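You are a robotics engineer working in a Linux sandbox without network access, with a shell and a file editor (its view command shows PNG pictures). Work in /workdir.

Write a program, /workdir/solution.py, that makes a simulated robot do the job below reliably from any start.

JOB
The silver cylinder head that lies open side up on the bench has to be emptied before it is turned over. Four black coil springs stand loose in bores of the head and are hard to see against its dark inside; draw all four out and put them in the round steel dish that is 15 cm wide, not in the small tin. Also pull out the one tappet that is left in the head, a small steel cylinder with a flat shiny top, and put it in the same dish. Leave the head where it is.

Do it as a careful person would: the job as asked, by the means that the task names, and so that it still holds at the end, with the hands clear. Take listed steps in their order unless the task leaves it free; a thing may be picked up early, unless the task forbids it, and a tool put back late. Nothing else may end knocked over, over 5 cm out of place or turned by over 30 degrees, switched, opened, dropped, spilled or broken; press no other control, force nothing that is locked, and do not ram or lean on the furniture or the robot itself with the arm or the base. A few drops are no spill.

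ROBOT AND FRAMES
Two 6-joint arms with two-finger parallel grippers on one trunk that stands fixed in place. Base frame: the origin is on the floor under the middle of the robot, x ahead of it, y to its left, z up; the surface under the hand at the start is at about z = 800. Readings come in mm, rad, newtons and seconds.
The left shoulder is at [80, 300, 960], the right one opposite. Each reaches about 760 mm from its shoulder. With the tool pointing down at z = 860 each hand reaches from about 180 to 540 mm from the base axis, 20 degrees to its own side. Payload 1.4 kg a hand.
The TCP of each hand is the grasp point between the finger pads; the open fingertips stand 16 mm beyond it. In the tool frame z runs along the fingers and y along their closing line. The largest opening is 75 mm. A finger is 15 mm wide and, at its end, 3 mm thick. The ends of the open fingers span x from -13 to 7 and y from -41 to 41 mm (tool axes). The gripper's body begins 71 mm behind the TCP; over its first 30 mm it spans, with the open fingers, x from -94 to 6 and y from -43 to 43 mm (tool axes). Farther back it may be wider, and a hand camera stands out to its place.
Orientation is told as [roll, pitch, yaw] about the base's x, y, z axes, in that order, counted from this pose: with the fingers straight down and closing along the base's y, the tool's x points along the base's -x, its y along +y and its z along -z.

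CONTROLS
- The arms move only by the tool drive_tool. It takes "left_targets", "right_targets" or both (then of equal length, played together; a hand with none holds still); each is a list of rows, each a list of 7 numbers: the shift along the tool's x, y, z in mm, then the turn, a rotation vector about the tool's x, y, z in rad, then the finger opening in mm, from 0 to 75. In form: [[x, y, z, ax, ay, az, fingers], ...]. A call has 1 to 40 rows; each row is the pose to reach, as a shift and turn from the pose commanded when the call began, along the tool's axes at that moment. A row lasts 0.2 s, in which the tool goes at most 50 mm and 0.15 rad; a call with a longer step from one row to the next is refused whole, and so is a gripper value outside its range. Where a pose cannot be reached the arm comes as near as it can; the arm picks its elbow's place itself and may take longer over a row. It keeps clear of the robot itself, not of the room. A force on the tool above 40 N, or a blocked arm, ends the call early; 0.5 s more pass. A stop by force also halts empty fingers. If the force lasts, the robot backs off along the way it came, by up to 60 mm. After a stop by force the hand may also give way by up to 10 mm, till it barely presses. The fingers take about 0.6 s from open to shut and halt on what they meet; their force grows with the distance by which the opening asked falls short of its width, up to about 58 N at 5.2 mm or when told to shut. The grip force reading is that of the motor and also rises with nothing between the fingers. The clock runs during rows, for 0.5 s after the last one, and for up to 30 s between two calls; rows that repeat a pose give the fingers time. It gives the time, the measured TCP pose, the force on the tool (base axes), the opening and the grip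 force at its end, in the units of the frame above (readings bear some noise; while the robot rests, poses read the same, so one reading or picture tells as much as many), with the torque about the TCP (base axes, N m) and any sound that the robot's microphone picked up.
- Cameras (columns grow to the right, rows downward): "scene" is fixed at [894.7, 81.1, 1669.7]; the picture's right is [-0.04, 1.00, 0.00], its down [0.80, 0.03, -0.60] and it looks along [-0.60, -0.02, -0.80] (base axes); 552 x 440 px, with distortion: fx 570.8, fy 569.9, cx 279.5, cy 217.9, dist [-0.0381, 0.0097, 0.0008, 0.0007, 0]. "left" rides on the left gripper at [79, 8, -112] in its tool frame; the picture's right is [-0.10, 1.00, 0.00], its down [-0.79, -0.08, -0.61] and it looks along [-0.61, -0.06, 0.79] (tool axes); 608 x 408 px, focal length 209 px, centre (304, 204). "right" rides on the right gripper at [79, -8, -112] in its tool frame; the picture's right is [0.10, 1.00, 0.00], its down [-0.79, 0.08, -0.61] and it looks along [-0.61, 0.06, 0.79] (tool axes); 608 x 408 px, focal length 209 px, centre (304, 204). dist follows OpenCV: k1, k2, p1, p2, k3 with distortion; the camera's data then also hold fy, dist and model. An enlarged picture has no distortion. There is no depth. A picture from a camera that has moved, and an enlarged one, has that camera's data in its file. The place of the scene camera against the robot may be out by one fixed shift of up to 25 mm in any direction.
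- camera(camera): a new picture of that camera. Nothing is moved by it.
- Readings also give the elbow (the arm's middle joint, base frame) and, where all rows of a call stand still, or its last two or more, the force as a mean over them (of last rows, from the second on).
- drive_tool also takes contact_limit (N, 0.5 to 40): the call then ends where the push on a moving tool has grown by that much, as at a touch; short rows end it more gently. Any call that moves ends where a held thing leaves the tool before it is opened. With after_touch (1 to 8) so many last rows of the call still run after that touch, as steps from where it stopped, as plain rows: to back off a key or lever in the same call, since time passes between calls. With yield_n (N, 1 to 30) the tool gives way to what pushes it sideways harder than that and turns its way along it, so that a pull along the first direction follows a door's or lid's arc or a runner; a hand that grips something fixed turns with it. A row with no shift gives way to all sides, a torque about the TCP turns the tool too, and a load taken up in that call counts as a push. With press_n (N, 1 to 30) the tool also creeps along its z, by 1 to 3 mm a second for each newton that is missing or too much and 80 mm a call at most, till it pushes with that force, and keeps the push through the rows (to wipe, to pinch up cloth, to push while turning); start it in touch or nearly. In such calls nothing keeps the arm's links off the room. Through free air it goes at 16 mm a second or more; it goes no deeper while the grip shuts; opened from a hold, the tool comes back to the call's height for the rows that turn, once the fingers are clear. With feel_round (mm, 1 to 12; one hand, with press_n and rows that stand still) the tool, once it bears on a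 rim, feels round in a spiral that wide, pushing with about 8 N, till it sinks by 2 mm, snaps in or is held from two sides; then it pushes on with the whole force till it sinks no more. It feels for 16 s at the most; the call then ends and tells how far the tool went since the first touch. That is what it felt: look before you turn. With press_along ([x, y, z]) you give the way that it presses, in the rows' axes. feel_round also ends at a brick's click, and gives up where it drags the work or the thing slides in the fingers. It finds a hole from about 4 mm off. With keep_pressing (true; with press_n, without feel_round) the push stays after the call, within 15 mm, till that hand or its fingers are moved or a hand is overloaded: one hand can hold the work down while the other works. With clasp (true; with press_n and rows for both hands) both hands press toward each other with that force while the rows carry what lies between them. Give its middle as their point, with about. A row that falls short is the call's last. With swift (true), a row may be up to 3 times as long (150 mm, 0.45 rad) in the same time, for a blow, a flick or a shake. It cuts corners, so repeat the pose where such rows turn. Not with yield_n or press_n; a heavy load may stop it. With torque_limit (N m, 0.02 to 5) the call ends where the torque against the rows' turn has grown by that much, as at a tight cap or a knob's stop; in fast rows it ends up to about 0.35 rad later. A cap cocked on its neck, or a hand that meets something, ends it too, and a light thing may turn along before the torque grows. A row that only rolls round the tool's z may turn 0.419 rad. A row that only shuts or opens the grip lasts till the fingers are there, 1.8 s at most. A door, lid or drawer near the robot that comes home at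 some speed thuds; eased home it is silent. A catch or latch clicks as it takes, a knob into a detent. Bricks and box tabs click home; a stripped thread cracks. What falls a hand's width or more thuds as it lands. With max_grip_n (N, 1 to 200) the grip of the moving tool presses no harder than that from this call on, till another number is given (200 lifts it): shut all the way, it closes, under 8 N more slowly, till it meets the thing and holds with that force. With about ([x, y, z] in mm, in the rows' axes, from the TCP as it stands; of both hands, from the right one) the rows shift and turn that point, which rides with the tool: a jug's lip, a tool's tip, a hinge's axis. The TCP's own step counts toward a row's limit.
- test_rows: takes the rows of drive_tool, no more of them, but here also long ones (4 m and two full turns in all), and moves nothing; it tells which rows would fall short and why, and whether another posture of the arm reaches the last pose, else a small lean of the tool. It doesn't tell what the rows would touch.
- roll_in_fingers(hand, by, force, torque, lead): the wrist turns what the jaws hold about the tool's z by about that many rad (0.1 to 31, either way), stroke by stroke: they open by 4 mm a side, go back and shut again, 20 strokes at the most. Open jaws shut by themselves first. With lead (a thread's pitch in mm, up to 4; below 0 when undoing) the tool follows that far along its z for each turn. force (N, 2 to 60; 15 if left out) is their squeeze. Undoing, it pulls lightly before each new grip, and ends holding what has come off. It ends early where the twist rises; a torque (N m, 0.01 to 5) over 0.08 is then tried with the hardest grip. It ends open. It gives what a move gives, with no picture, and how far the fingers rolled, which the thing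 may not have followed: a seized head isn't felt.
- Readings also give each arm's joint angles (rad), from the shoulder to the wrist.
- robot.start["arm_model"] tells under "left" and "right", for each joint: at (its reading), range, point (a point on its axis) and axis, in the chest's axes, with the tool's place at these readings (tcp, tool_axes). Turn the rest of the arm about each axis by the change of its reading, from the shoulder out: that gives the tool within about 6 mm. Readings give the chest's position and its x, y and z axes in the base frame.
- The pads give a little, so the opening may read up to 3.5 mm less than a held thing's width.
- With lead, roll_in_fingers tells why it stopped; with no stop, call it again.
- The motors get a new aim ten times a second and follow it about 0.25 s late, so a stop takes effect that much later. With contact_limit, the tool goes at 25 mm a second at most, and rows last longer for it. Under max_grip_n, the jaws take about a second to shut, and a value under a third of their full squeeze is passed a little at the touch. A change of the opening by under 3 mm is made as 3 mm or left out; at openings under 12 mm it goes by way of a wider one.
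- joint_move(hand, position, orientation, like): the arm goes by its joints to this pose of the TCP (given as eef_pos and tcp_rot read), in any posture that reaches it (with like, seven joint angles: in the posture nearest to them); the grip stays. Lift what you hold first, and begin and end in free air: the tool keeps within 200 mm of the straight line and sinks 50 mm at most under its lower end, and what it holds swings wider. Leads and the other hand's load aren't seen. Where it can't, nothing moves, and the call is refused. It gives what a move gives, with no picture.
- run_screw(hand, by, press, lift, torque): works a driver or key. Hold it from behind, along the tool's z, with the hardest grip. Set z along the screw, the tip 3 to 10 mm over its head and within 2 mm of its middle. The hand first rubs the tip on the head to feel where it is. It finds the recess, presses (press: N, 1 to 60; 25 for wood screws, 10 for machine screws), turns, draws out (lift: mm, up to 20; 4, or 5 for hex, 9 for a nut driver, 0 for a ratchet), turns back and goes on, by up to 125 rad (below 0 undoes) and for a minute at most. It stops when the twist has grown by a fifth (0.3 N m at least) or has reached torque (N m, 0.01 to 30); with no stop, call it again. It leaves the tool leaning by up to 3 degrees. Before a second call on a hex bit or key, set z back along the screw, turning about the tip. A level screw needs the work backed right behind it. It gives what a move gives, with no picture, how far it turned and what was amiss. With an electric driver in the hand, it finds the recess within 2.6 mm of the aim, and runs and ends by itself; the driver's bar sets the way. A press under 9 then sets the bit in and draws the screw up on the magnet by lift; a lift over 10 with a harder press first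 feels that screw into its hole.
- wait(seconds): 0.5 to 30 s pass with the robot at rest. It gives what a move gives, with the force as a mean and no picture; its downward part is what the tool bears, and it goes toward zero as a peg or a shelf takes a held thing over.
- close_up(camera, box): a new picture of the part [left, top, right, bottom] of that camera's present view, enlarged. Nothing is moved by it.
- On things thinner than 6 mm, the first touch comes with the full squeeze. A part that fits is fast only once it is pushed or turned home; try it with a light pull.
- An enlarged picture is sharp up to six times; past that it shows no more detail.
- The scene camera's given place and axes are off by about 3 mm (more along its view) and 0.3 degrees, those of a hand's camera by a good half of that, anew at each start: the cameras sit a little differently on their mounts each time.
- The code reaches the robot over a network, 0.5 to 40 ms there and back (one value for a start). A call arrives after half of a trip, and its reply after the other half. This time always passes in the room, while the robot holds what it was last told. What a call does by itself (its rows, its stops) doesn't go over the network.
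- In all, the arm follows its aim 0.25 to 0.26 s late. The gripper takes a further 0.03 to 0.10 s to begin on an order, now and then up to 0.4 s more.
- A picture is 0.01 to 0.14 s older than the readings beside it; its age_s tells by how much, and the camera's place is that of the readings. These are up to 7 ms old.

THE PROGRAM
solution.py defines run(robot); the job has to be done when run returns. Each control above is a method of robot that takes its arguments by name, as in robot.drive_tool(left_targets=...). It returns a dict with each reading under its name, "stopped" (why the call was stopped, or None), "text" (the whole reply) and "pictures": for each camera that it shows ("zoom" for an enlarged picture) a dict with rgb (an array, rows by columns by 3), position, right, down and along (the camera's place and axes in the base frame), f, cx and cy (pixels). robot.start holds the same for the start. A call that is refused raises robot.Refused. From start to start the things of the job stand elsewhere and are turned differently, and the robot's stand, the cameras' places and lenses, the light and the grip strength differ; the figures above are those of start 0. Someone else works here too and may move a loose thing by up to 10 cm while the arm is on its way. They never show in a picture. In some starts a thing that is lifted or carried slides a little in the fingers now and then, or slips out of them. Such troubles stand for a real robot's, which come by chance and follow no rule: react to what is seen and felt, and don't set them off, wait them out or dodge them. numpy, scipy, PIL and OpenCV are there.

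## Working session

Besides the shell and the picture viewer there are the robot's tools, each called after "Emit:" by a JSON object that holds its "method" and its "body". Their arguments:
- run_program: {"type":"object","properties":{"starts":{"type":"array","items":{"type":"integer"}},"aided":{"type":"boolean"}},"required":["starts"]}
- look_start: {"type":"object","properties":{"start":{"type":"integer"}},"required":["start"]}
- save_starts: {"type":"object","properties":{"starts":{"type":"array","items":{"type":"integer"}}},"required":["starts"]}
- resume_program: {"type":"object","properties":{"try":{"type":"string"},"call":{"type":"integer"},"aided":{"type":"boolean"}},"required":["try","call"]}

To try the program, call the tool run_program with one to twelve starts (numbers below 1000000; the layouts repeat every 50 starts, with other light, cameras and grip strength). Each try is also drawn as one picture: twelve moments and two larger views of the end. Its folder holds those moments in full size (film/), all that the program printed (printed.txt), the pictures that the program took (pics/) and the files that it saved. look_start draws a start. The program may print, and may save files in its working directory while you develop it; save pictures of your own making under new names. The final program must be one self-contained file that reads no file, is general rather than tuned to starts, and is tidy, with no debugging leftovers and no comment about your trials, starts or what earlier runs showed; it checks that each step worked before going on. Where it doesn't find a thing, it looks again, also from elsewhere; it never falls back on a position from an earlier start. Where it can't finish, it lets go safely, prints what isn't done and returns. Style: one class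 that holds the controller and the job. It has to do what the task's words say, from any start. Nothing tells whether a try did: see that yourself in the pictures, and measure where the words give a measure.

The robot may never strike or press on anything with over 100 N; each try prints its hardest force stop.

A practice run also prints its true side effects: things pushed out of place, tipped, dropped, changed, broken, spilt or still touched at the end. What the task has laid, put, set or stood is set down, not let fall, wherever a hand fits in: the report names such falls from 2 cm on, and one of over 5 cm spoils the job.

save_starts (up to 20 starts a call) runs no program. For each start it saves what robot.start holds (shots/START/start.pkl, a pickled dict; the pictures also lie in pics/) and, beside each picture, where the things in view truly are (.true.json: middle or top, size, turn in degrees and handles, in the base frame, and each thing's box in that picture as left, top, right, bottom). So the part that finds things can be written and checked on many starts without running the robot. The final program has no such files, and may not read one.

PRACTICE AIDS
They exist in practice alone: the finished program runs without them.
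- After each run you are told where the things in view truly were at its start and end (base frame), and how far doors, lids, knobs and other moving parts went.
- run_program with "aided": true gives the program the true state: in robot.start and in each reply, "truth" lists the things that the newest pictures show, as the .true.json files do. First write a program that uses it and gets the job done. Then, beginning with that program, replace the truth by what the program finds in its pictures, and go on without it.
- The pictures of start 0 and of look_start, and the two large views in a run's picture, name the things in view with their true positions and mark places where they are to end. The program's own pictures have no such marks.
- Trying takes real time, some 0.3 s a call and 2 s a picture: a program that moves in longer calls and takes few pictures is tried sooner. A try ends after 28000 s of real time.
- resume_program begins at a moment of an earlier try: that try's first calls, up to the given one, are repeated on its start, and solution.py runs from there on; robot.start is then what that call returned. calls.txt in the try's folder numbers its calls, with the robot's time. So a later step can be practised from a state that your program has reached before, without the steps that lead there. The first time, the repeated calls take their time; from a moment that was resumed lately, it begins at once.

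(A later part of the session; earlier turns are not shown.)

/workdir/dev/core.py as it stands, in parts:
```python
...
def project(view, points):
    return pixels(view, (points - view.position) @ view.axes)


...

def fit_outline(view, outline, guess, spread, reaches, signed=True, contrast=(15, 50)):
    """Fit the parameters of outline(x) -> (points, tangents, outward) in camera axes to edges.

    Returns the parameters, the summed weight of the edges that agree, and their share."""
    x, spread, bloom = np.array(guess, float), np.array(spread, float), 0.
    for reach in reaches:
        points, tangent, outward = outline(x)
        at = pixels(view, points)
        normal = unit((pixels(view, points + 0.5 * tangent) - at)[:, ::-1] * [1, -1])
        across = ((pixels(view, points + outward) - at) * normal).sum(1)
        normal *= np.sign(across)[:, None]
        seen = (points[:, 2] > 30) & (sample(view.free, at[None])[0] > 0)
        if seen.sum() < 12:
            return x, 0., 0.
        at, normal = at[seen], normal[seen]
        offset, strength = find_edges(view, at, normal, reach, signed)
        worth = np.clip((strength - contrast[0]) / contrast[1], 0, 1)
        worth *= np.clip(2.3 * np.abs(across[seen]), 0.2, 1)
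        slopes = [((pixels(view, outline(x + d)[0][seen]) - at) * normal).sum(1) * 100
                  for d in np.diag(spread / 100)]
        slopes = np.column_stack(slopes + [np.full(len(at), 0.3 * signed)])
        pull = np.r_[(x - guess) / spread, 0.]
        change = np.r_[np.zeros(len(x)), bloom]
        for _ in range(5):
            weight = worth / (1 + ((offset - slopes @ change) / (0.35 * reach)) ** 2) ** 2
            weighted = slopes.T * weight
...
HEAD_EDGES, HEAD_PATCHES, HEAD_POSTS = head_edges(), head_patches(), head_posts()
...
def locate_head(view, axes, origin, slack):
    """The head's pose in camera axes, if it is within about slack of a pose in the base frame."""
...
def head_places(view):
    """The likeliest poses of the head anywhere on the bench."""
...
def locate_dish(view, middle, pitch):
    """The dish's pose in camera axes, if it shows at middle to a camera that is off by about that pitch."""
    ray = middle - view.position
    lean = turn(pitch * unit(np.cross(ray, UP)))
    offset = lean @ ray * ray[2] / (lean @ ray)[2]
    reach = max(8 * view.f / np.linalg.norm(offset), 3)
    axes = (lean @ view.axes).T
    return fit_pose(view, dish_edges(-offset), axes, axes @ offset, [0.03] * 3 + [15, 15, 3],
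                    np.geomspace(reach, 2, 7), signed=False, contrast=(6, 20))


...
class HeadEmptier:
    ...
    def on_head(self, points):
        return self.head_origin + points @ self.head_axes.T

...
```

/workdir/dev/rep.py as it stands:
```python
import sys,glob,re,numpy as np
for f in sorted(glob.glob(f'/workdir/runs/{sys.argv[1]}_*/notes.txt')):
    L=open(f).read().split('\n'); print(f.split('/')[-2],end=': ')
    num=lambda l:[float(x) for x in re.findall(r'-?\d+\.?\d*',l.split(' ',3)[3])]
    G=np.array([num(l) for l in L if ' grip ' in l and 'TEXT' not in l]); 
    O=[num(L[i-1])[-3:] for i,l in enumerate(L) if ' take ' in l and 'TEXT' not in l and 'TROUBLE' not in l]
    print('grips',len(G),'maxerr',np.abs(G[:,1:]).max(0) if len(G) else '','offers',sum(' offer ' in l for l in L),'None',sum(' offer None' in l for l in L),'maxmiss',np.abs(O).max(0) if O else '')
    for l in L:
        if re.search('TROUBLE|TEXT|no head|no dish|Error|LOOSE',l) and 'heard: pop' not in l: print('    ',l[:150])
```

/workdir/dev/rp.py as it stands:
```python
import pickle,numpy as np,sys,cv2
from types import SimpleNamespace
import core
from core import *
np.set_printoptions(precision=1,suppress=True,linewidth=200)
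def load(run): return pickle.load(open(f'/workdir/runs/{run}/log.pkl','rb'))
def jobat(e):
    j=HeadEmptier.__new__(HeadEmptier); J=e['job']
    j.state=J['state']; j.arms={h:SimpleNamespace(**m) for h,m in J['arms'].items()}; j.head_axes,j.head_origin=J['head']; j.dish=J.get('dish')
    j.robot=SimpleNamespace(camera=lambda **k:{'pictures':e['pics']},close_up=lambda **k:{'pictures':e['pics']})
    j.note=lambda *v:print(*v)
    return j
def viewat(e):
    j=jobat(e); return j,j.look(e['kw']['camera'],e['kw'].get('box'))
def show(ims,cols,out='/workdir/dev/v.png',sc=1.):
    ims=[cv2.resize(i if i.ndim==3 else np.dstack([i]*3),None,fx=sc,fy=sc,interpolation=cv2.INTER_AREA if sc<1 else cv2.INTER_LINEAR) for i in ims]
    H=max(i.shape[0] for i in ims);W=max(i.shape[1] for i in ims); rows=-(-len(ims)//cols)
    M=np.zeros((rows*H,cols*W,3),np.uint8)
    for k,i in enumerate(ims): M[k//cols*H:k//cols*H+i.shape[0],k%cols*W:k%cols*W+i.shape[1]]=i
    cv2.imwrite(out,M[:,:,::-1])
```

Emit:
{"method": "run_program", "body": {"starts": [56,50,51,53,54,55,57,58,62,63,65,68], "aided": true}}

```text
start 56: the program ran to its end; ended at 415 s after 255 calls; force stops 0; side effects: none; picture: runs/015_start56/film.png
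truly, at the start (base frame, mm): valve spring middle [583.0, -146.0, 916.0], turned -90.0 degrees; spring dish top [702.0, 303.0, 814.0], turned -22.0 degrees; valve spring middle [583.0, -92.0, 916.0], turned -90.0 degrees; valve spring middle [583.0, -58.0, 916.0], turned -90.0 degrees; valve spring middle [583.0, -6.0, 916.0], turned -90.0 degrees; number one tappet middle [582.0, 29.0, 907.0], turned -90.0 degrees; twin-cam cylinder head middle [588.0, -120.0, 880.0], turned -90.0 degrees; spring dish middle [702.0, 303.0, 821.0], turned -22.0 degrees
truly, at the end (base frame, mm): valve spring middle [702.0, 344.0, 835.0], turned -156.0 degrees; spring dish top [702.0, 303.0, 814.0], turned -22.0 degrees; valve spring middle [705.0, 265.0, 835.0], turned -162.0 degrees; valve spring middle [742.0, 328.0, 835.0], turned -179.0 degrees; valve spring middle [742.0, 281.0, 835.0], turned -156.0 degrees; number one tappet middle [677.0, 306.0, 826.0], turned -148.0 degrees; spring dish middle [702.0, 303.0, 821.0], turned -22.0 degrees; twin-cam cylinder head middle [588.0, -120.0, 880.0], turned -90.0 degrees; oil tin middle [945.0, 355.0, 820.0], turned -90.0 degrees; stripped engine middle [958.0, -378.0, 1102.0], turned -115.0 degrees; cotton rag middle [851.0, 607.0, 817.0], its own corners [[922.0, 710.0, 801.0], [943.0, 567.0, 801.0], [863.0, 642.0, 847.0], [715.0, 712.0, 801.0]], 23% lying open; lid middle [1015.0, 445.0, 1015.0], turned -80.0 degrees
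truly, parts that move: degreaser bottle trigger turns from 0 (shut) to 20 (open) degrees: -0 at the start, -0 to -0 on the way, -0 at the end; flywheel turns from 0 (shut) to 360 (open) degrees: -0 at the start, -0 to -0 on the way, -0 at the end
left: [] {}

start 50: the program ran to its end; ended at 445 s after 266 calls; force stops 0; side effects: none; picture: runs/015_start50/film.png
truly, at the start (base frame, mm): valve spring middle [533.0, -146.0, 916.0], turned -90.0 degrees; spring dish top [497.0, 301.0, 814.0], turned 178.0 degrees; valve spring middle [533.0, -92.0, 916.0], turned -90.0 degrees; valve spring middle [533.0, -58.0, 916.0], turned -90.0 degrees; valve spring middle [533.0, -6.0, 916.0], turned -90.0 degrees; number one tappet middle [532.0, 29.0, 907.0], turned -90.0 degrees; spring dish middle [497.0, 301.0, 821.0], turned 178.0 degrees; twin-cam cylinder head middle [538.0, -120.0, 880.0], turned -90.0 degrees
truly, at the end (base frame, mm): valve spring middle [496.0, 340.0, 835.0], turned -167.0 degrees; spring dish top [497.0, 301.0, 814.0], turned 179.0 degrees; valve spring middle [498.0, 263.0, 835.0], turned -166.0 degrees; valve spring middle [534.0, 324.0, 835.0], turned -136.0 degrees; valve spring middle [529.0, 279.0, 835.0], turned -159.0 degrees; number one tappet middle [473.0, 303.0, 826.0], turned -124.0 degrees; spring dish middle [497.0, 301.0, 821.0], turned 179.0 degrees; twin-cam cylinder head middle [538.0, -120.0, 880.0], turned -90.0 degrees; stripped engine middle [908.0, -378.0, 1102.0], turned -115.0 degrees; flywheel middle [918.0, -327.0, 965.0], turned to -0.0 degrees (shut 0.0, open 360.0)
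truly, parts that move: flywheel turns from 0 (shut) to 360 (open) degrees: -0 at the start, -0 to -0 on the way, -0 at the end
left: [] {}

start 51: the program ran to its end; ended at 406 s after 237 calls; force stops 1, the hardest at 40 N; side effects: none; picture: runs/015_start51/film.png
truly, at the start (base frame, mm): valve spring middle [583.0, -196.0, 916.0], turned -90.0 degrees; spring dish top [597.0, 214.0, 814.0], turned 25.0 degrees; valve spring middle [583.0, -142.0, 916.0], turned -90.0 degrees; valve spring middle [583.0, -108.0, 916.0], turned -90.0 degrees; valve spring middle [583.0, -56.0, 916.0], turned -90.0 degrees; number one tappet middle [582.0, -21.0, 907.0], turned -90.0 degrees; spring dish middle [597.0, 214.0, 821.0], turned 25.0 degrees; twin-cam cylinder head middle [588.0, -170.0, 880.0], turned -90.0 degrees
truly, at the end (base frame, mm): valve spring middle [628.0, 187.0, 835.0], turned -164.0 degrees; spring dish top [597.0, 214.0, 814.0], turned 25.0 degrees; valve spring middle [603.0, 253.0, 835.0], turned -174.0 degrees; valve spring middle [590.0, 176.0, 835.0], turned 171.0 degrees; valve spring middle [631.0, 231.0, 835.0], turned -167.0 degrees; number one tappet middle [582.0, -21.0, 907.0], turned -90.0 degrees; twin-cam cylinder head middle [588.0, -170.0, 880.0], turned -90.0 degrees; spring dish middle [597.0, 214.0, 821.0], turned 25.0 degrees
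truly, parts that move: flywheel turns from 0 (shut) to 360 (open) degrees: -0 at the start, -0 to -0 on the way, -0 at the end
the cylinder head is not where it was
a spring is out of the fingers' reach
the cylinder head is not where it was
the cylinder head is not where it was
^^^^^^^^^^^^^^^^^^^^^^^^^^^^
  File "solution.py", line 540, in nudge
    self.play(hand, [(origin + offset * share, turn(swing * share) @ frame) for share in eased(count)])
    ~~~~~~~~~^^^^^^^^^^^^^^^^^^^^^^^^^^^^^^^^^^^^^^^^^^^^^^^^^^^^^^^^^^^^^^^^^^^^^^^^^^^^^^^^^^^^^^^^^^
  File "solution.py", line 511, in play
    raise RuntimeError(f"the {hand} hand was stopped: {self.state['stopped']}")
RuntimeError: the left hand was stopped: stopped in row 4 (right hand): the force on the tool passed its limit at 40 N (the readings are from after the stop); the commanded pose is now the measured one

start 53: the program ran to its end; ended at 427 s after 252 calls; force stops 0; side effects: none; picture: runs/015_start53/film.png
truly, at the start (base frame, mm): valve spring middle [533.0, -196.0, 916.0], turned -90.0 degrees; spring dish top [497.0, 199.0, 814.0], turned -34.0 degrees; valve spring middle [533.0, -142.0, 916.0], turned -90.0 degrees; valve spring middle [533.0, -108.0, 916.0], turned -90.0 degrees; valve spring middle [533.0, -56.0, 916.0], turned -90.0 degrees; number one tappet middle [532.0, -21.0, 907.0], turned -90.0 degrees; spring dish middle [497.0, 199.0, 821.0], turned -34.0 degrees; twin-cam cylinder head middle [538.0, -170.0, 880.0], turned -90.0 degrees
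truly, at the end (base frame, mm): valve spring middle [506.0, 237.0, 835.0], turned -165.0 degrees; spring dish top [497.0, 199.0, 814.0], turned -34.0 degrees; valve spring middle [489.0, 161.0, 835.0], turned -176.0 degrees; valve spring middle [538.0, 212.0, 835.0], turned -146.0 degrees; valve spring middle [522.0, 170.0, 835.0], turned -170.0 degrees; number one tappet middle [473.0, 206.0, 826.0], turned -136.0 degrees; spring dish middle [497.0, 199.0, 821.0], turned -34.0 degrees; twin-cam cylinder head middle [538.0, -170.0, 880.0], turned -90.0 degrees; stripped engine middle [908.0, -428.0, 1102.0], turned -115.0 degrees; flywheel middle [918.0, -377.0, 965.0], turned to -0.0 degrees (shut 0.0, open 360.0)
truly, parts that move: flywheel turns from 0 (shut) to 360 (open) degrees: -0 at the start, -0 to -0 on the way, -0 at the end
left: [] {}

start 54: the program ran to its end; ended at 438 s after 267 calls; force stops 0; side effects: none; picture: runs/015_start54/film.png
truly, at the start (base frame, mm): valve spring middle [533.0, -196.0, 916.0], turned -90.0 degrees; spring dish top [601.0, 281.0, 814.0], turned 20.0 degrees; valve spring middle [533.0, -142.0, 916.0], turned -90.0 degrees; valve spring middle [533.0, -108.0, 916.0], turned -90.0 degrees; valve spring middle [533.0, -56.0, 916.0], turned -90.0 degrees; number one tappet middle [532.0, -21.0, 907.0], turned -90.0 degrees; spring dish middle [601.0, 281.0, 821.0], turned 20.0 degrees; twin-cam cylinder head middle [538.0, -170.0, 880.0], turned -90.0 degrees
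truly, at the end (base frame, mm): valve spring middle [602.0, 320.0, 835.0], turned -164.0 degrees; spring dish top [601.0, 281.0, 814.0], turned 20.0 degrees; valve spring middle [598.0, 242.0, 835.0], turned -162.0 degrees; valve spring middle [634.0, 302.0, 835.0], turned -136.0 degrees; valve spring middle [634.0, 259.0, 835.0], turned -167.0 degrees; number one tappet middle [579.0, 283.0, 826.0], turned -121.0 degrees; spring dish middle [601.0, 281.0, 821.0], turned 20.0 degrees; twin-cam cylinder head middle [538.0, -170.0, 880.0], turned -90.0 degrees; oil tin middle [895.0, 305.0, 820.0], turned -90.0 degrees; stripped engine middle [908.0, -428.0, 1102.0], turned -115.0 degrees; cotton rag middle [801.0, 557.0, 817.0], its own corners [[872.0, 660.0, 801.0], [893.0, 517.0, 801.0], [813.0, 592.0, 847.0], [665.0, 662.0, 801.0]], 23% lying open; flywheel middle [918.0, -377.0, 965.0], turned to -0.0 degrees (shut 0.0, open 360.0); lid middle [965.0, 395.0, 1015.0], turned -80.0 degrees; motor oil bottle middle [965.0, 395.0, 911.0], turned -80.0 degrees
truly, parts that move: flywheel turns from 0 (shut) to 360 (open) degrees: -0 at the start, -0 to -0 on the way, -0 at the end
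left: [] {}

start 55: the program ran to its end; ended at 486 s after 283 calls; force stops 0; side effects: none; picture: runs/015_start55/film.png
truly, at the start (base frame, mm): valve spring middle [533.0, -146.0, 916.0], turned -90.0 degrees; spring dish top [523.0, 295.0, 814.0], turned -174.0 degrees; valve spring middle [533.0, -92.0, 916.0], turned -90.0 degrees; valve spring middle [533.0, -58.0, 916.0], turned -90.0 degrees; valve spring middle [533.0, -6.0, 916.0], turned -90.0 degrees; number one tappet middle [532.0, 29.0, 907.0], turned -90.0 degrees; spring dish middle [523.0, 295.0, 821.0], turned -174.0 degrees; twin-cam cylinder head middle [538.0, -120.0, 880.0], turned -90.0 degrees
truly, at the end (base frame, mm): valve spring middle [525.0, 335.0, 835.0], turned -151.0 degrees; spring dish top [523.0, 295.0, 814.0], turned -174.0 degrees; valve spring middle [522.0, 257.0, 835.0], turned -162.0 degrees; valve spring middle [554.0, 318.0, 835.0], turned -135.0 degrees; valve spring middle [554.0, 272.0, 835.0], turned -157.0 degrees; number one tappet middle [500.0, 297.0, 826.0], turned -120.0 degrees; spring dish middle [523.0, 295.0, 821.0], turned -174.0 degrees; twin-cam cylinder head middle [538.0, -120.0, 880.0], turned -90.0 degrees; stripped engine middle [908.0, -378.0, 1102.0], turned -115.0 degrees; flywheel middle [918.0, -327.0, 965.0], turned to -0.0 degrees (shut 0.0, open 360.0); oil tin middle [895.0, 355.0, 820.0], turned -90.0 degrees
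truly, parts that move: flywheel turns from 0 (shut) to 360 (open) degrees: -0 at the start, -0 to -0 on the way, -0 at the end
the cylinder head is not where it was
the cylinder head is not where it was
left: [] {}

start 57: the program ran to its end; ended at 436 s after 265 calls; force stops 0; side effects: none; picture: runs/015_start57/film.png
truly, at the start (base frame, mm): valve spring middle [533.0, -246.0, 916.0], turned -90.0 degrees; spring dish top [536.0, 162.0, 814.0], turned -65.0 degrees; valve spring middle [533.0, -192.0, 916.0], turned -90.0 degrees; valve spring middle [533.0, -158.0, 916.0], turned -90.0 degrees; valve spring middle [533.0, -106.0, 916.0], turned -90.0 degrees; number one tappet middle [532.0, -71.0, 907.0], turned -90.0 degrees; spring dish middle [536.0, 162.0, 821.0], turned -65.0 degrees; twin-cam cylinder head middle [538.0, -220.0, 880.0], turned -90.0 degrees
truly, at the end (base frame, mm): valve spring middle [549.0, 198.0, 835.0], turned -168.0 degrees; spring dish top [536.0, 162.0, 814.0], turned -65.0 degrees; valve spring middle [526.0, 126.0, 835.0], turned 163.0 degrees; valve spring middle [576.0, 175.0, 835.0], turned 160.0 degrees; valve spring middle [566.0, 129.0, 835.0], turned 178.0 degrees; number one tappet middle [516.0, 169.0, 826.0], turned -138.0 degrees; spring dish middle [536.0, 162.0, 821.0], turned -65.0 degrees; twin-cam cylinder head middle [538.0, -220.0, 880.0], turned -90.0 degrees; stripped engine middle [908.0, -478.0, 1102.0], turned -115.0 degrees; flywheel middle [918.0, -427.0, 965.0], turned to -0.0 degrees (shut 0.0, open 360.0); oil tin middle [895.0, 255.0, 820.0], turned -90.0 degrees
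truly, parts that move: flywheel turns from 0 (shut) to 360 (open) degrees: -0 at the start, -0 to -0 on the way, -0 at the end
left: [] {}

start 58: the program ran to its end; ended at 358 s after 330 calls; force stops 0; side effects: spring is still touched; picture: runs/015_start58/film.png
truly, at the start (base frame, mm): valve spring middle [533.0, -246.0, 916.0], turned -90.0 degrees; spring dish top [473.0, 205.0, 814.0], turned -169.0 degrees; valve spring middle [533.0, -192.0, 916.0], turned -90.0 degrees; valve spring middle [533.0, -158.0, 916.0], turned -90.0 degrees; valve spring middle [533.0, -106.0, 916.0], turned -90.0 degrees; number one tappet middle [532.0, -71.0, 907.0], turned -90.0 degrees; spring dish middle [473.0, 205.0, 821.0], turned -169.0 degrees; twin-cam cylinder head middle [538.0, -220.0, 880.0], turned -90.0 degrees
truly, at the end (base frame, mm): valve spring middle [533.0, -246.0, 916.0], turned -90.0 degrees; spring dish top [473.0, 205.0, 814.0], turned -169.0 degrees; valve spring middle [534.0, -294.0, 1026.0], turned -97.0 degrees; valve spring middle [506.0, 221.0, 835.0], turned 174.0 degrees; valve spring middle [501.0, 177.0, 835.0], turned -170.0 degrees; number one tappet middle [532.0, -71.0, 907.0], turned -90.0 degrees; twin-cam cylinder head middle [538.0, -220.0, 880.0], turned -90.0 degrees; stripped engine middle [908.0, -478.0, 1102.0], turned -115.0 degrees; flywheel middle [918.0, -427.0, 965.0], turned to -0.0 degrees (shut 0.0, open 360.0); spring dish middle [473.0, 205.0, 821.0], turned -169.0 degrees
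truly, parts that move: flywheel turns from 0 (shut) to 360 (open) degrees: -0 at the start, -0 to -0 on the way, -0 at the end
the left hand could not take the spring over
the left hand could not take the spring over
the left hand could not take the spring over
the left hand could not take the spring over
the left hand could not take the spring over
the left hand could not take the spring over
the left hand could not take the spring over
left: ['spring', 'spring', 'tappet'] {3: namespace(name='spring', count=4, radius=11.4, length=43.0, draw=14.0, take=21.0, opening=31.0), 7: namespace(name='tappet', count=1, radius=13.9, length=24.0, draw=9.0, take=15.0, opening=34.0)}

start 62: the program ran to its end; ended at 435 s after 252 calls; force stops 0; side effects: none; picture: runs/015_start62/film.png
truly, at the start (base frame, mm): valve spring middle [483.0, -196.0, 916.0], turned -90.0 degrees; spring dish top [561.0, 285.0, 814.0], turned -121.0 degrees; valve spring middle [483.0, -142.0, 916.0], turned -90.0 degrees; valve spring middle [483.0, -108.0, 916.0], turned -90.0 degrees; valve spring middle [483.0, -56.0, 916.0], turned -90.0 degrees; number one tappet middle [482.0, -21.0, 907.0], turned -90.0 degrees; spring dish middle [561.0, 285.0, 821.0], turned -121.0 degrees; twin-cam cylinder head middle [488.0, -170.0, 880.0], turned -90.0 degrees; cotton rag middle [751.0, 557.0, 817.0], its own corners [[822.0, 660.0, 801.0], [843.0, 517.0, 801.0], [763.0, 592.0, 847.0], [615.0, 662.0, 801.0]], 23% lying open
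truly, at the end (base frame, mm): valve spring middle [557.0, 325.0, 835.0], turned -148.0 degrees; spring dish top [561.0, 285.0, 814.0], turned -121.0 degrees; valve spring middle [552.0, 247.0, 835.0], turned -166.0 degrees; valve spring middle [590.0, 307.0, 835.0], turned -136.0 degrees; valve spring middle [590.0, 262.0, 835.0], turned -160.0 degrees; number one tappet middle [536.0, 288.0, 826.0], turned -122.0 degrees; spring dish middle [561.0, 285.0, 821.0], turned -121.0 degrees; twin-cam cylinder head middle [488.0, -170.0, 880.0], turned -90.0 degrees; oil tin middle [845.0, 305.0, 820.0], turned -90.0 degrees; flywheel middle [868.0, -377.0, 965.0], turned to -0.0 degrees (shut 0.0, open 360.0); cotton rag middle [751.0, 557.0, 817.0], its own corners [[822.0, 660.0, 801.0], [843.0, 517.0, 801.0], [763.0, 592.0, 847.0], [615.0, 662.0, 801.0]], 23% lying open; stripped engine middle [858.0, -428.0, 1102.0], turned -115.0 degrees; lid middle [915.0, 395.0, 1015.0], turned -80.0 degrees; motor oil bottle middle [915.0, 395.0, 911.0], turned -80.0 degrees
truly, parts that move: flywheel turns from 0 (shut) to 360 (open) degrees: -0 at the start, -0 to -0 on the way, -0 at the end
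left: [] {}

start 63: the program ran to its end; ended at 427 s after 249 calls; force stops 0; side effects: none; picture: runs/015_start63/film.png
truly, at the start (base frame, mm): valve spring middle [533.0, -196.0, 916.0], turned -90.0 degrees; spring dish top [615.0, 299.0, 814.0], turned 129.0 degrees; valve spring middle [533.0, -142.0, 916.0], turned -90.0 degrees; valve spring middle [533.0, -108.0, 916.0], turned -90.0 degrees; valve spring middle [533.0, -56.0, 916.0], turned -90.0 degrees; number one tappet middle [532.0, -21.0, 907.0], turned -90.0 degrees; spring dish middle [615.0, 299.0, 821.0], turned 129.0 degrees; twin-cam cylinder head middle [538.0, -170.0, 880.0], turned -90.0 degrees
truly, at the end (base frame, mm): valve spring middle [620.0, 336.0, 835.0], turned -153.0 degrees; spring dish top [615.0, 299.0, 814.0], turned 129.0 degrees; valve spring middle [617.0, 261.0, 835.0], turned -162.0 degrees; valve spring middle [652.0, 320.0, 835.0], turned -133.0 degrees; valve spring middle [652.0, 277.0, 835.0], turned -154.0 degrees; number one tappet middle [592.0, 300.0, 826.0], turned -119.0 degrees; spring dish middle [615.0, 299.0, 821.0], turned 129.0 degrees; twin-cam cylinder head middle [538.0, -170.0, 880.0], turned -90.0 degrees; oil tin middle [895.0, 305.0, 820.0], turned -90.0 degrees; cotton rag middle [801.0, 557.0, 817.0], its own corners [[872.0, 660.0, 801.0], [893.0, 517.0, 801.0], [813.0, 592.0, 847.0], [665.0, 662.0, 801.0]], 23% lying open; stripped engine middle [908.0, -428.0, 1102.0], turned -115.0 degrees; lid middle [965.0, 395.0, 1015.0], turned -80.0 degrees; flywheel middle [918.0, -377.0, 965.0], turned to -0.0 degrees (shut 0.0, open 360.0); motor oil bottle middle [965.0, 395.0, 911.0], turned -80.0 degrees
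truly, parts that move: flywheel turns from 0 (shut) to 360 (open) degrees: -0 at the start, -0 to -0 on the way, -0 at the end
left: [] {}

start 65: the program ran to its end; ended at 428 s after 252 calls; force stops 0; side effects: none; picture: runs/015_start65/film.png
truly, at the start (base frame, mm): valve spring middle [583.0, -246.0, 916.0], turned -90.0 degrees; spring dish top [513.0, 223.0, 814.0], turned 161.0 degrees; valve spring middle [583.0, -192.0, 916.0], turned -90.0 degrees; valve spring middle [583.0, -158.0, 916.0], turned -90.0 degrees; valve spring middle [583.0, -106.0, 916.0], turned -90.0 degrees; number one tappet middle [582.0, -71.0, 907.0], turned -90.0 degrees; spring dish middle [513.0, 223.0, 821.0], turned 161.0 degrees; twin-cam cylinder head middle [588.0, -220.0, 880.0], turned -90.0 degrees
truly, at the end (base frame, mm): valve spring middle [519.0, 260.0, 835.0], turned 171.0 degrees; spring dish top [513.0, 223.0, 814.0], turned 161.0 degrees; valve spring middle [505.0, 187.0, 835.0], turned -174.0 degrees; valve spring middle [551.0, 238.0, 835.0], turned 171.0 degrees; valve spring middle [542.0, 197.0, 835.0], turned -166.0 degrees; number one tappet middle [488.0, 228.0, 826.0], turned -130.0 degrees; spring dish middle [513.0, 223.0, 821.0], turned 161.0 degrees; twin-cam cylinder head middle [588.0, -220.0, 880.0], turned -90.0 degrees; stripped engine middle [958.0, -478.0, 1102.0], turned -115.0 degrees
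truly, parts that move: flywheel turns from 0 (shut) to 360 (open) degrees: -0 at the start, -0 to -0 on the way, -0 at the end
left: [] {}

start 68: the program ran to its end; ended at 429 s after 261 calls; force stops 0; side effects: none; picture: runs/015_start68/film.png
truly, at the start (base frame, mm): valve spring middle [583.0, -196.0, 916.0], turned -90.0 degrees; spring dish top [705.0, 200.0, 814.0], turned 60.0 degrees; valve spring middle [583.0, -142.0, 916.0], turned -90.0 degrees; valve spring middle [583.0, -108.0, 916.0], turned -90.0 degrees; valve spring middle [583.0, -56.0, 916.0], turned -90.0 degrees; number one tappet middle [582.0, -21.0, 907.0], turned -90.0 degrees; twin-cam cylinder head middle [588.0, -170.0, 880.0], turned -90.0 degrees; spring dish middle [705.0, 200.0, 821.0], turned 60.0 degrees
truly, at the end (base frame, mm): valve spring middle [716.0, 239.0, 835.0], turned -163.0 degrees; spring dish top [705.0, 200.0, 814.0], turned 60.0 degrees; valve spring middle [702.0, 163.0, 835.0], turned -173.0 degrees; valve spring middle [749.0, 216.0, 835.0], turned -141.0 degrees; valve spring middle [742.0, 172.0, 835.0], turned -172.0 degrees; number one tappet middle [679.0, 205.0, 826.0], turned -131.0 degrees; spring dish middle [705.0, 200.0, 821.0], turned 60.0 degrees; twin-cam cylinder head middle [588.0, -170.0, 880.0], turned -90.0 degrees; oil tin middle [945.0, 305.0, 820.0], turned -90.0 degrees; stripped engine middle [958.0, -428.0, 1102.0], turned -115.0 degrees; flywheel middle [968.0, -377.0, 965.0], turned to -0.0 degrees (shut 0.0, open 360.0)
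truly, parts that move: degreaser bottle trigger turns from 0 (shut) to 20 (open) degrees: -0 at the start, -0 to -0 on the way, -0 at the end; flywheel turns from 0 (shut) to 360 (open) degrees: -0 at the start, -0 to -0 on the way, -0 at the end
left: [] {}
```

```bash
cd /workdir/dev; python3 rep.py 015 | grep -v "no dish" | cut -c1-140 | head -50; tail -36 ../runs/015_start51/notes.txt | head -18 | cut -c1-160;  grep -n -B3 -A14 -m1 "offer None" ../runs/015_start58/notes.txt | cut -c1-150
```

```text
015_start50: grips 5 maxerr [1.63 1.72 2.4 ] offers 24 None 0 maxmiss [1.76 3.2  1.  ]
     10 t=34.4 no head 215.35 0.41
     12 t=41.2 no head 146.03 0.28
015_start51: grips 4 maxerr [1.   0.45 2.7 ] offers 17 None 0 maxmiss [1.42 1.38 0.67]
     10 t=34.2 no head 178.96 0.34
     11 t=34.2 no head 185.06 0.36
     23 t=60.7 no head 105.67 0.32
     23 t=60.7 TROUBLE the cylinder head is not where it was
     27 t=65.8 TROUBLE a spring is out of the fingers' reach
     37 t=80.3 no head 109.10 0.33
     37 t=80.3 TROUBLE the cylinder head is not where it was
     235 t=402.2 no head 70.46 0.32
     235 t=402.2 TROUBLE the cylinder head is not where it was
     236 TEXT right hand out of reach, approached as far as the arm can: row 6 (row 6: the arm can't take that pose from this posture; short
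     237 TEXT stops so far: 1, the hardest at 40 N
     237 TEXT stopped in row 4 (right hand): the force on the tool passed its limit at 40 N (the readings are from after the stop); the comm
         raise RuntimeError("the cylinder head is not where it was")
     RuntimeError: the cylinder head is not where it was
         raise RuntimeError(f"the {hand} hand was stopped: {self.state['stopped']}")
     RuntimeError: the left hand was stopped: stopped in row 4 (right hand): the force on the tool passed its limit at 40 N (the readings ar
015_start53: grips 5 maxerr [0.83 1.5  2.3 ] offers 20 None 0 maxmiss [1.5  1.74 2.2 ]
015_start54: grips 5 maxerr [0.84 0.28 1.63] offers 28 None 0 maxmiss [2.7  2.8  1.75]
015_start55: grips 5 maxerr [1.35 0.65 1.09] offers 23 None 0 maxmiss [1.99 2.8  2.8 ]
     10 t=34.7 no head 219.35 0.41
     12 t=41.0 no head 145.51 0.27
     215 t=377.8 no head 62.34 0.31
     215 t=377.8 TROUBLE the cylinder head is not where it was
     216 TEXT right hand out of reach, approached as far as the arm can: row 8 (row 8: the arm can't take that pose from this posture; short
     227 t=394.2 no head 57.00 0.28
     227 t=394.2 TROUBLE the cylinder head is not where it was
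     228 TEXT right hand out of reach, approached as far as the arm can: row 9 (row 9: the arm can't take that pose from this posture; short
015_start56: grips 5 maxerr [2.7 1.2 3.9] offers 22 None 0 maxmiss [0.9 2.5 1.3]
015_start57: grips 5 maxerr [1.5 0.8 4.2] offers 27 None 0 maxmiss [4.5  2.1  1.51]
015_start58: grips 3 maxerr [1.48 0.3  2.8 ] offers 92 None 84 maxmiss [1.91 1.47 1.36]
     150 t=240.9 TROUBLE the left hand could not take the spring over
     179 t=258.9 TROUBLE the left hand could not take the spring over
     208 t=276.8 TROUBLE the left hand could not take the spring over
     237 t=294.6 TROUBLE the left hand could not take the spring over
     266 t=312.5 TROUBLE the left hand could not take the spring over
     295 t=330.8 TROUBLE the left hand could not take the spring over
     324 t=348.8 TROUBLE the left hand could not take the spring over
015_start62: grips 5 maxerr [0.44 1.54 0.86] offers 21 None 0 maxmiss [0.9 2.8 0.8]
015_start63: grips 5 maxerr [1.04 0.67 1.6 ] offers 20 None 0 maxmiss [0.81 1.97 0.8 ]
015_start65: grips 5 maxerr [1.32 0.64 1.55] offers 21 None 0 maxmiss [0.62 1.59 0.64]
015_start68: grips 5 maxerr [0.8  0.57 2.2 ] offers 26 None 0 maxmiss [3.1 2.4 2.1]
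             ~~~~~~~~~^^
  File "solution.py", line 786, in pick
    self.draw_out(self.due[0], max(found, key=lambda index: BORES[index][1]))
    ~~~~~~~~~~~~~^^^^^^^^^^^^^^^^^^^^^^^^^^^^^^^^^^^^^^^^^^^^^^^^^^^^^^^^^^^^
  File "solution.py", line 765, in draw_out
    if not (self.reach_into_bore(part, goal, axes) and self.grip("right", part)):
            ~~~~~~~~~~~~~~~~~~~~^^^^^^^^^^^^^^^^^^
  File "solution.py", line 751, in reach_into_bore
    sight(3.)
    ~~~~~^^^^
  File "solution.py", line 739, in sight
    raise RuntimeError("the cylinder head is not where it was")
RuntimeError: the cylinder head is not where it was

During handling of the above exception, another exception occurred:

Traceback (most recent call last):
  File "solution.py", line 937, in dev_run
66-116 t=205.6 down [-0.34 -0.04  1.66] [3.  1.  1.9]
67-117 t=206.4 down [0.5  0.04 0.96] [2.9 0.9 2.1]
68-118 t=207.5 grip 22.80 [1.48 0.24 0.76]
69:126 t=228.2 offer None None None
70-128 t=229.7 offer None None None
71-130 t=230.7 offer None None None
72-132 t=231.7 offer None None None
73-134 t=232.4 offer None None None
74-136 t=233.2 offer None None None
75-138 t=234.0 offer None None None
76-140 t=234.8 offer None None None
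77-142 t=235.6 offer None None None
78-144 t=236.4 offer None None None
79-146 t=237.2 offer None None None
80-148 t=238.0 offer None None None
81-150 t=240.9 TROUBLE the left hand could not take the spring over
82-155 t=246.3 offer None None None
83-157 t=247.7 offer None None None
```

```bash
cd /workdir/dev; python3 - <<'E'
from rp import *
L={e['n']:e for e in load('015_start58')}
ims=[list(L[n]['pics'].values())[0]['rgb'] for n in range(119,135) if L[n]['pics']][:3]
L={e['n']:e for e in load('015_start51')}
ims+=[list(L[n]['pics'].values())[0]['rgb'] for n in (10,23,235)]
show(ims,3,sc=.9)
E
sed -n 4,16p ../runs/015_start51/notes.txt | cut -c1-130;  grep -E "^23[0-7] " ../runs/015_start51/notes.txt | cut -c1-330
```

```text
10 t=34.2 no head 178.96 0.34
11 t=34.2 no head 185.06 0.36
13 t=46.4 anchor right 233.20 0.44 [ 581.9 -162.5  940.4] [-2.7  2.9  0. ]
15 t=53.2 anchor right 242.16 0.49 [ 582.5 -162.4  941.9] [-3.2  2.8  0. ]
16 t=53.2 bores [100. 100. 100. 100.   7.   6.   7.  20. 100. 100. 100. 100.  28.  27.  25.  31.] [ 0.  0.  0.  0. 12. 16. 16. 67.
16 t=53.2 grasp 6 2.46 0.35 0.65
18 t=56.0 anchor right 176.09 0.47 [ 583.6 -164.7  942.4] [-3.2  2.8  0. ]
21 t=59.1 anchor right 133.52 0.40 [ 583.8 -165.3  942.1] [-3.1  2.8  0. ]
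21 t=59.1 hover [ 1.1  1.5 39.1] 19.00
23 t=60.7 no head 105.67 0.32
23 t=60.7 TROUBLE the cylinder head is not where it was
26 t=65.8 anchor right 252.72 0.52 [ 580.8 -164.2  933.7] [-2.4  1.3  0. ]
27 t=65.8 bores [100. 100. 100. 100. 289. 273. 291. 289. 100. 100. 100. 100.   6.   9.  -1.  12.] [ 0.  0.  0.  0. 19. 16. 14. 29.
230 t=394.2 bores [29. 25. 22.  7. 27. 22. 22. 20. 30. 34. 34. 26. 35. 35. 31. 31.] [23. 18. 18. 17. 23. 20. 19. 67. 12. 13. 13. 14. 14. 14. 15. 13.]
230 t=394.2 grasp 7 3.23 1.12 0.75
232 t=399.4 anchor right 108.38 0.49 [ 585.3 -164.6  944. ] [-3.2  3.5  0. ]
235 t=402.2 no head 70.46 0.32
235 t=402.2 TROUBLE the cylinder head is not where it was
236 TEXT right hand out of reach, approached as far as the arm can: row 6 (row 6: the arm can't take that pose from this posture; short by 8.0 mm and 0.0 rad)
237 STOP stopped in row 4 (right hand): the force on the tool passed its limit at 40 N (the readings are from after the stop); the commanded pose is now the measured one
237 TEXT stops so far: 1, the hardest at 40 N
237 TEXT stopped in row 4 (right hand): the force on the tool passed its limit at 40 N (the readings are from after the stop); the commanded pose is now the measured one
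```

View /workdir/dev/v.png

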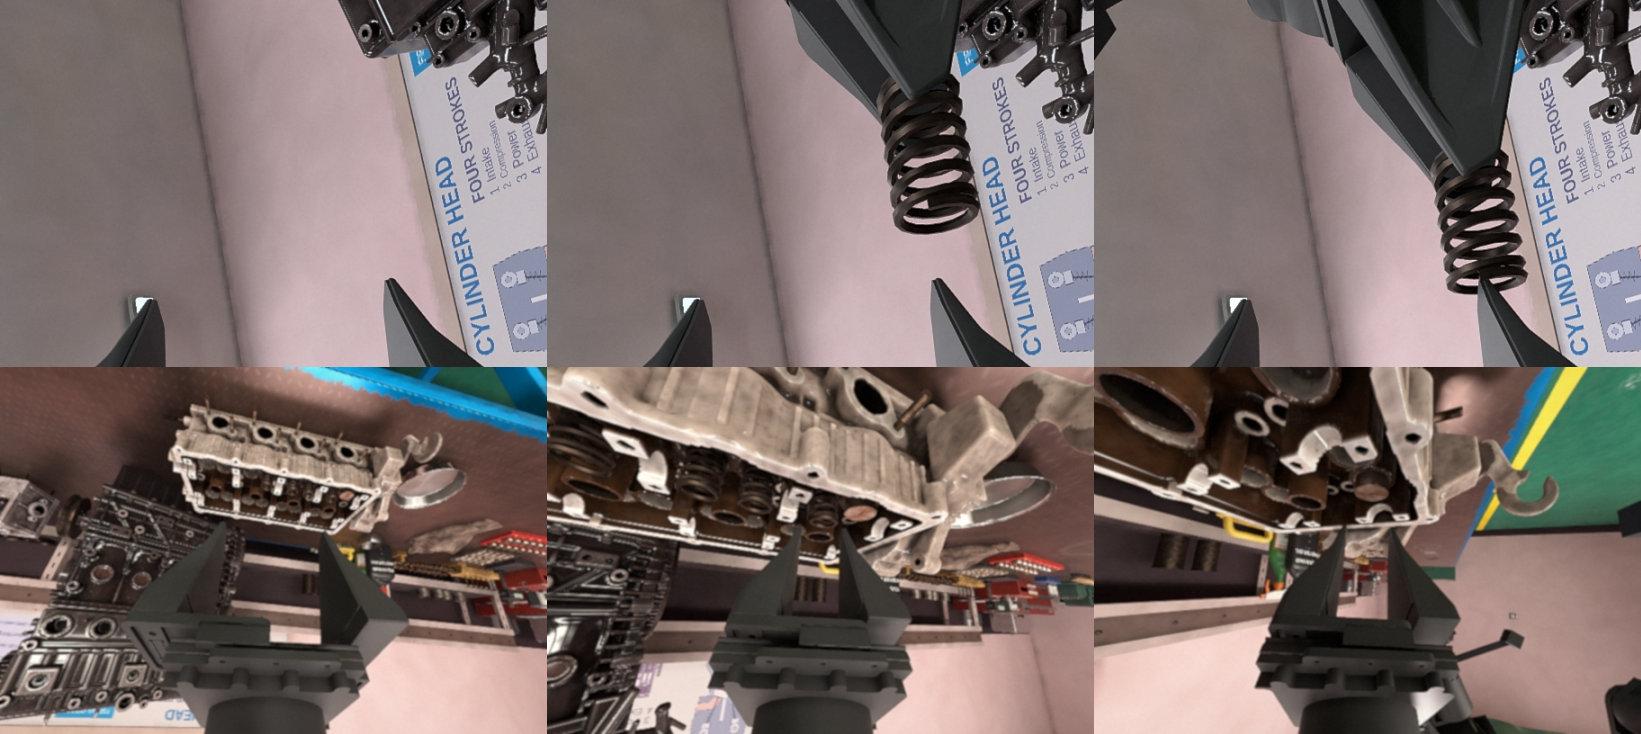

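```bash
cd /workdir/dev; python3 - <<'E'
from rp import *
np.set_printoptions(precision=2)
L={e['n']:e for e in load('015_start51')}
for n in(234,236,237):
    r=L[n]['reply']; print(n,r['right_eef_pos'],r['right_ft_force'],r['right_joint angles'])
for n in(15,16,26,27):
    j,v=viewat(L[n]); print(n,L[n]['kw'],j.head_axes.ravel(),j.head_origin,v.f,v.centre)
E
```

```text
234 [579.6, -23.7, 976.6] [-8.0, -2.8, -2.5] [0.387, 0.873, 0.0, 0.738, 0.853, 1.066, -0.579]
236 [579.9, -22.5, 1034.7] [-7.0, -2.6, -1.4] [0.389, 0.97, 0.0, 0.337, 1.101, 1.065, -0.581]
237 [567.4, -28.1, 974.9] [4.6, 3.0, -0.2] [0.389, 1.012, 0.0, 0.435, 1.127, 1.065, -0.579]
15 {'camera': 'right'} [ 1.   -0.02 -0.    0.02  1.   -0.    0.    0.    1.  ] [ 581.9  -162.47  930.  ] 208.6 [303.5 203.5]
16 {'camera': 'right', 'box': [213, 20, 411, 153]} [ 1.   -0.02 -0.    0.02  1.   -0.    0.    0.    1.  ] [ 582.53 -162.36  930.  ] 639.9 [279. 564.]
26 {'camera': 'right'} [ 1.   -0.02 -0.    0.02  1.   -0.    0.    0.    1.  ] [ 583.76 -165.28  930.  ] 208.6 [303.5 203.5]
27 {'camera': 'right', 'box': [204, 6, 414, 147]} [ 1.   -0.02 -0.    0.02  1.   -0.    0.    0.    1.  ] [ 580.8  -164.21  930.  ] 603.6 [289.  572.4]
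```

```bash
cd /workdir/dev; python3 - <<'E'
from rp import *
np.set_printoptions(precision=2)
L={e['n']:e for e in load('015_start51')}
for n in range(22,30):
    r=L[n]['reply']; print(n,L[n]['call'],r.get('t'),r.get('right_eef_pos'),r.get('right_tcp_rot'),len(L[n]['kw'].get('right_targets',[])),len(L[n]['kw'].get('left_targets',[])),[ (p.get('age_s'),np.round(p['position'],1)) for p in L[n]['pics'].values()])
ims=[]
for n in(26,27):
    j,v=viewat(L[n]); im=v.rgb.copy()
    for p in project(v,j.on_head(HEAD_EDGES[0])): im[int(np.clip(round(p[1]),0,407)),int(np.clip(round(p[0]),0,607))]=(0,255,0)
    ims.append(im)
show(ims,2)
E
```

```text
22 drive_tool 60.7 [575.2, -54.8, 969.8] [0.044, -0.703, 0.337] 2 0 []
23 camera None None None 0 0 [(0.054, array([ 454. , -108.7, 1003.1]))]
24 drive_tool 63.5 [578.1, -53.9, 1040.4] [0.047, -0.738, 0.333] 8 0 []
25 drive_tool 65.8 [526.3, -87.9, 1079.9] [0.054, -0.696, 0.162] 8 0 []
26 camera None None None 0 0 [(0.053, array([ 398. , -120.8, 1114.3]))]
27 close_up None None None 0 0 [(0.033, array([ 397.4, -120.9, 1113. ]))]
28 drive_tool 72.5 [523.5, -87.7, 1075.2] [0.047, -0.683, 0.162] 3 0 []
29 camera None None None 0 0 [(0.026, array([ 395.5, -119.7, 1111.6]))]
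```

View /workdir/dev/v.png

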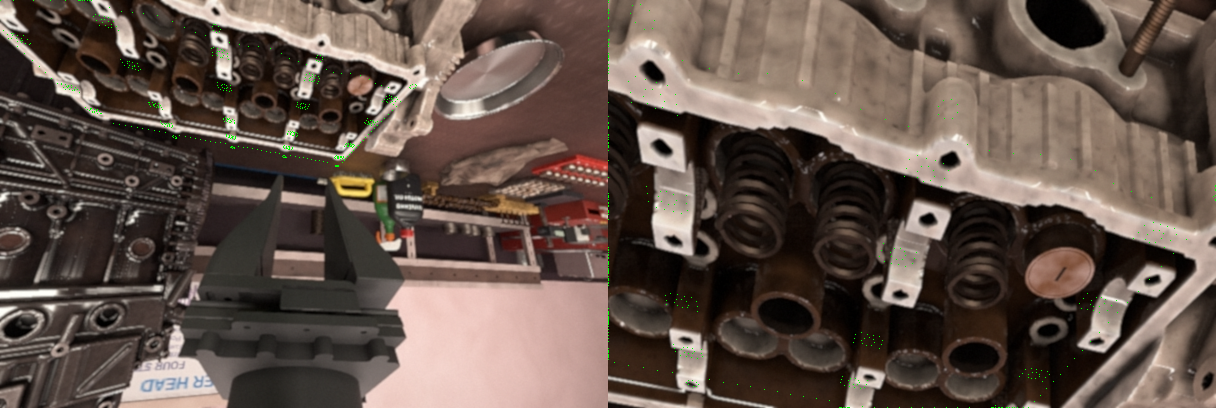

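```bash
cd /workdir/dev; python3 - <<'E'
s=open('core.py').read()
s=s.replace('def fit_outline(view, outline, guess, spread, reaches, signed=True, contrast=(15, 50)):','def fit_outline(view, outline, guess, spread, reaches, signed=True, contrast=50.):')
s=s.replace('''        worth = np.clip((strength - contrast[0]) / contrast[1], 0, 1)
''','''        full = np.clip(0.7 * np.percentile(strength, 70), 0.4 * contrast, contrast)
        worth = np.clip(strength / full - 0.3, 0, 1)
''').replace('contrast=(6, 20)','contrast=20.')
open('core.py','w').write(s)
E
cat > ts.py <<'E'
from rp import *
import glob,re
for run in sorted(glob.glob('../runs/015_*'))[:8]:
    run=run.split('/')[-1]; L=load(run); P=[e for e in L if e['pics'] and e['kw']['camera']=='right' and e['call']=='camera']
    j,v=viewat(P[0]); F=sorted([locate_head(v,*p,10.) for p in head_places(v)],key=lambda f:-f.support)
    flip=[f for f in F if (f.axes[:,0]@F[0].axes[:,0])<0]
    good=[];bad=[]
    for e in [e for e in P if e['job']['head'][0] is not None][-10:]:
        j,v=viewat(e); f=locate_head(v,j.head_axes,j.head_origin,4.); good.append(f'{f.support:.0f}/{f.share*100:.0f}')
        f=locate_head(v,j.head_axes,j.head_origin+[20,45,0],4.); bad.append(round(f.share*100))
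    print(run,f'{F[0].share:.2f} flip {flip[0].share:.2f}' if flip else F[0].share,' '.join(good),bad)
E
python3 ts.py
```

```text
015_start50 0.41 flip 0.26 257/49 208/46 162/39 159/39 242/53 121/54 95/43 78/36 231/50 260/50 [49, 11, 10, 9, 35, 15, 13, 14, 50, 19]
015_start51 0.34 flip 0.16 221/43 176/38 154/36 238/48 222/46 167/39 150/37 241/49 108/48 70/32 [9, 9, 9, 48, 12, 12, 11, 48, 19, 12]
015_start53 0.52 flip 0.33 304/58 235/54 207/50 177/46 282/60 137/61 97/44 96/45 273/61 309/59 [11, 12, 11, 12, 24, 16, 13, 15, 11, 12]
015_start54 0.61 flip 0.36 326/62 242/52 212/48 186/45 276/62 138/62 119/54 111/50 282/61 330/62 [22, 12, 11, 10, 33, 19, 17, 16, 27, 15]
015_start55 0.41 flip 0.26 231/51 118/52 95/42 61/30 232/49 108/47 92/42 88/40 245/51 253/49 [34, 22, 12, 11, 12, 15, 13, 14, 12, 12]
015_start56 0.49 flip 0.29 320/60 229/51 193/46 171/42 290/59 149/50 115/43 91/38 298/60 311/59 [12, 13, 11, 11, 19, 17, 14, 8, 17, 20]
015_start57 0.52 flip 0.20 302/58 218/48 186/44 166/41 264/59 120/53 99/44 95/43 250/57 303/58 [10, 12, 11, 12, 59, 14, 16, 14, 11, 12]
015_start58 0.63 flip 0.37 315/64 276/59 229/53 221/52 312/63 276/62 225/55 201/52 293/60 290/59 [16, 10, 9, 10, 19, 16, 12, 14, 19, 13]
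```

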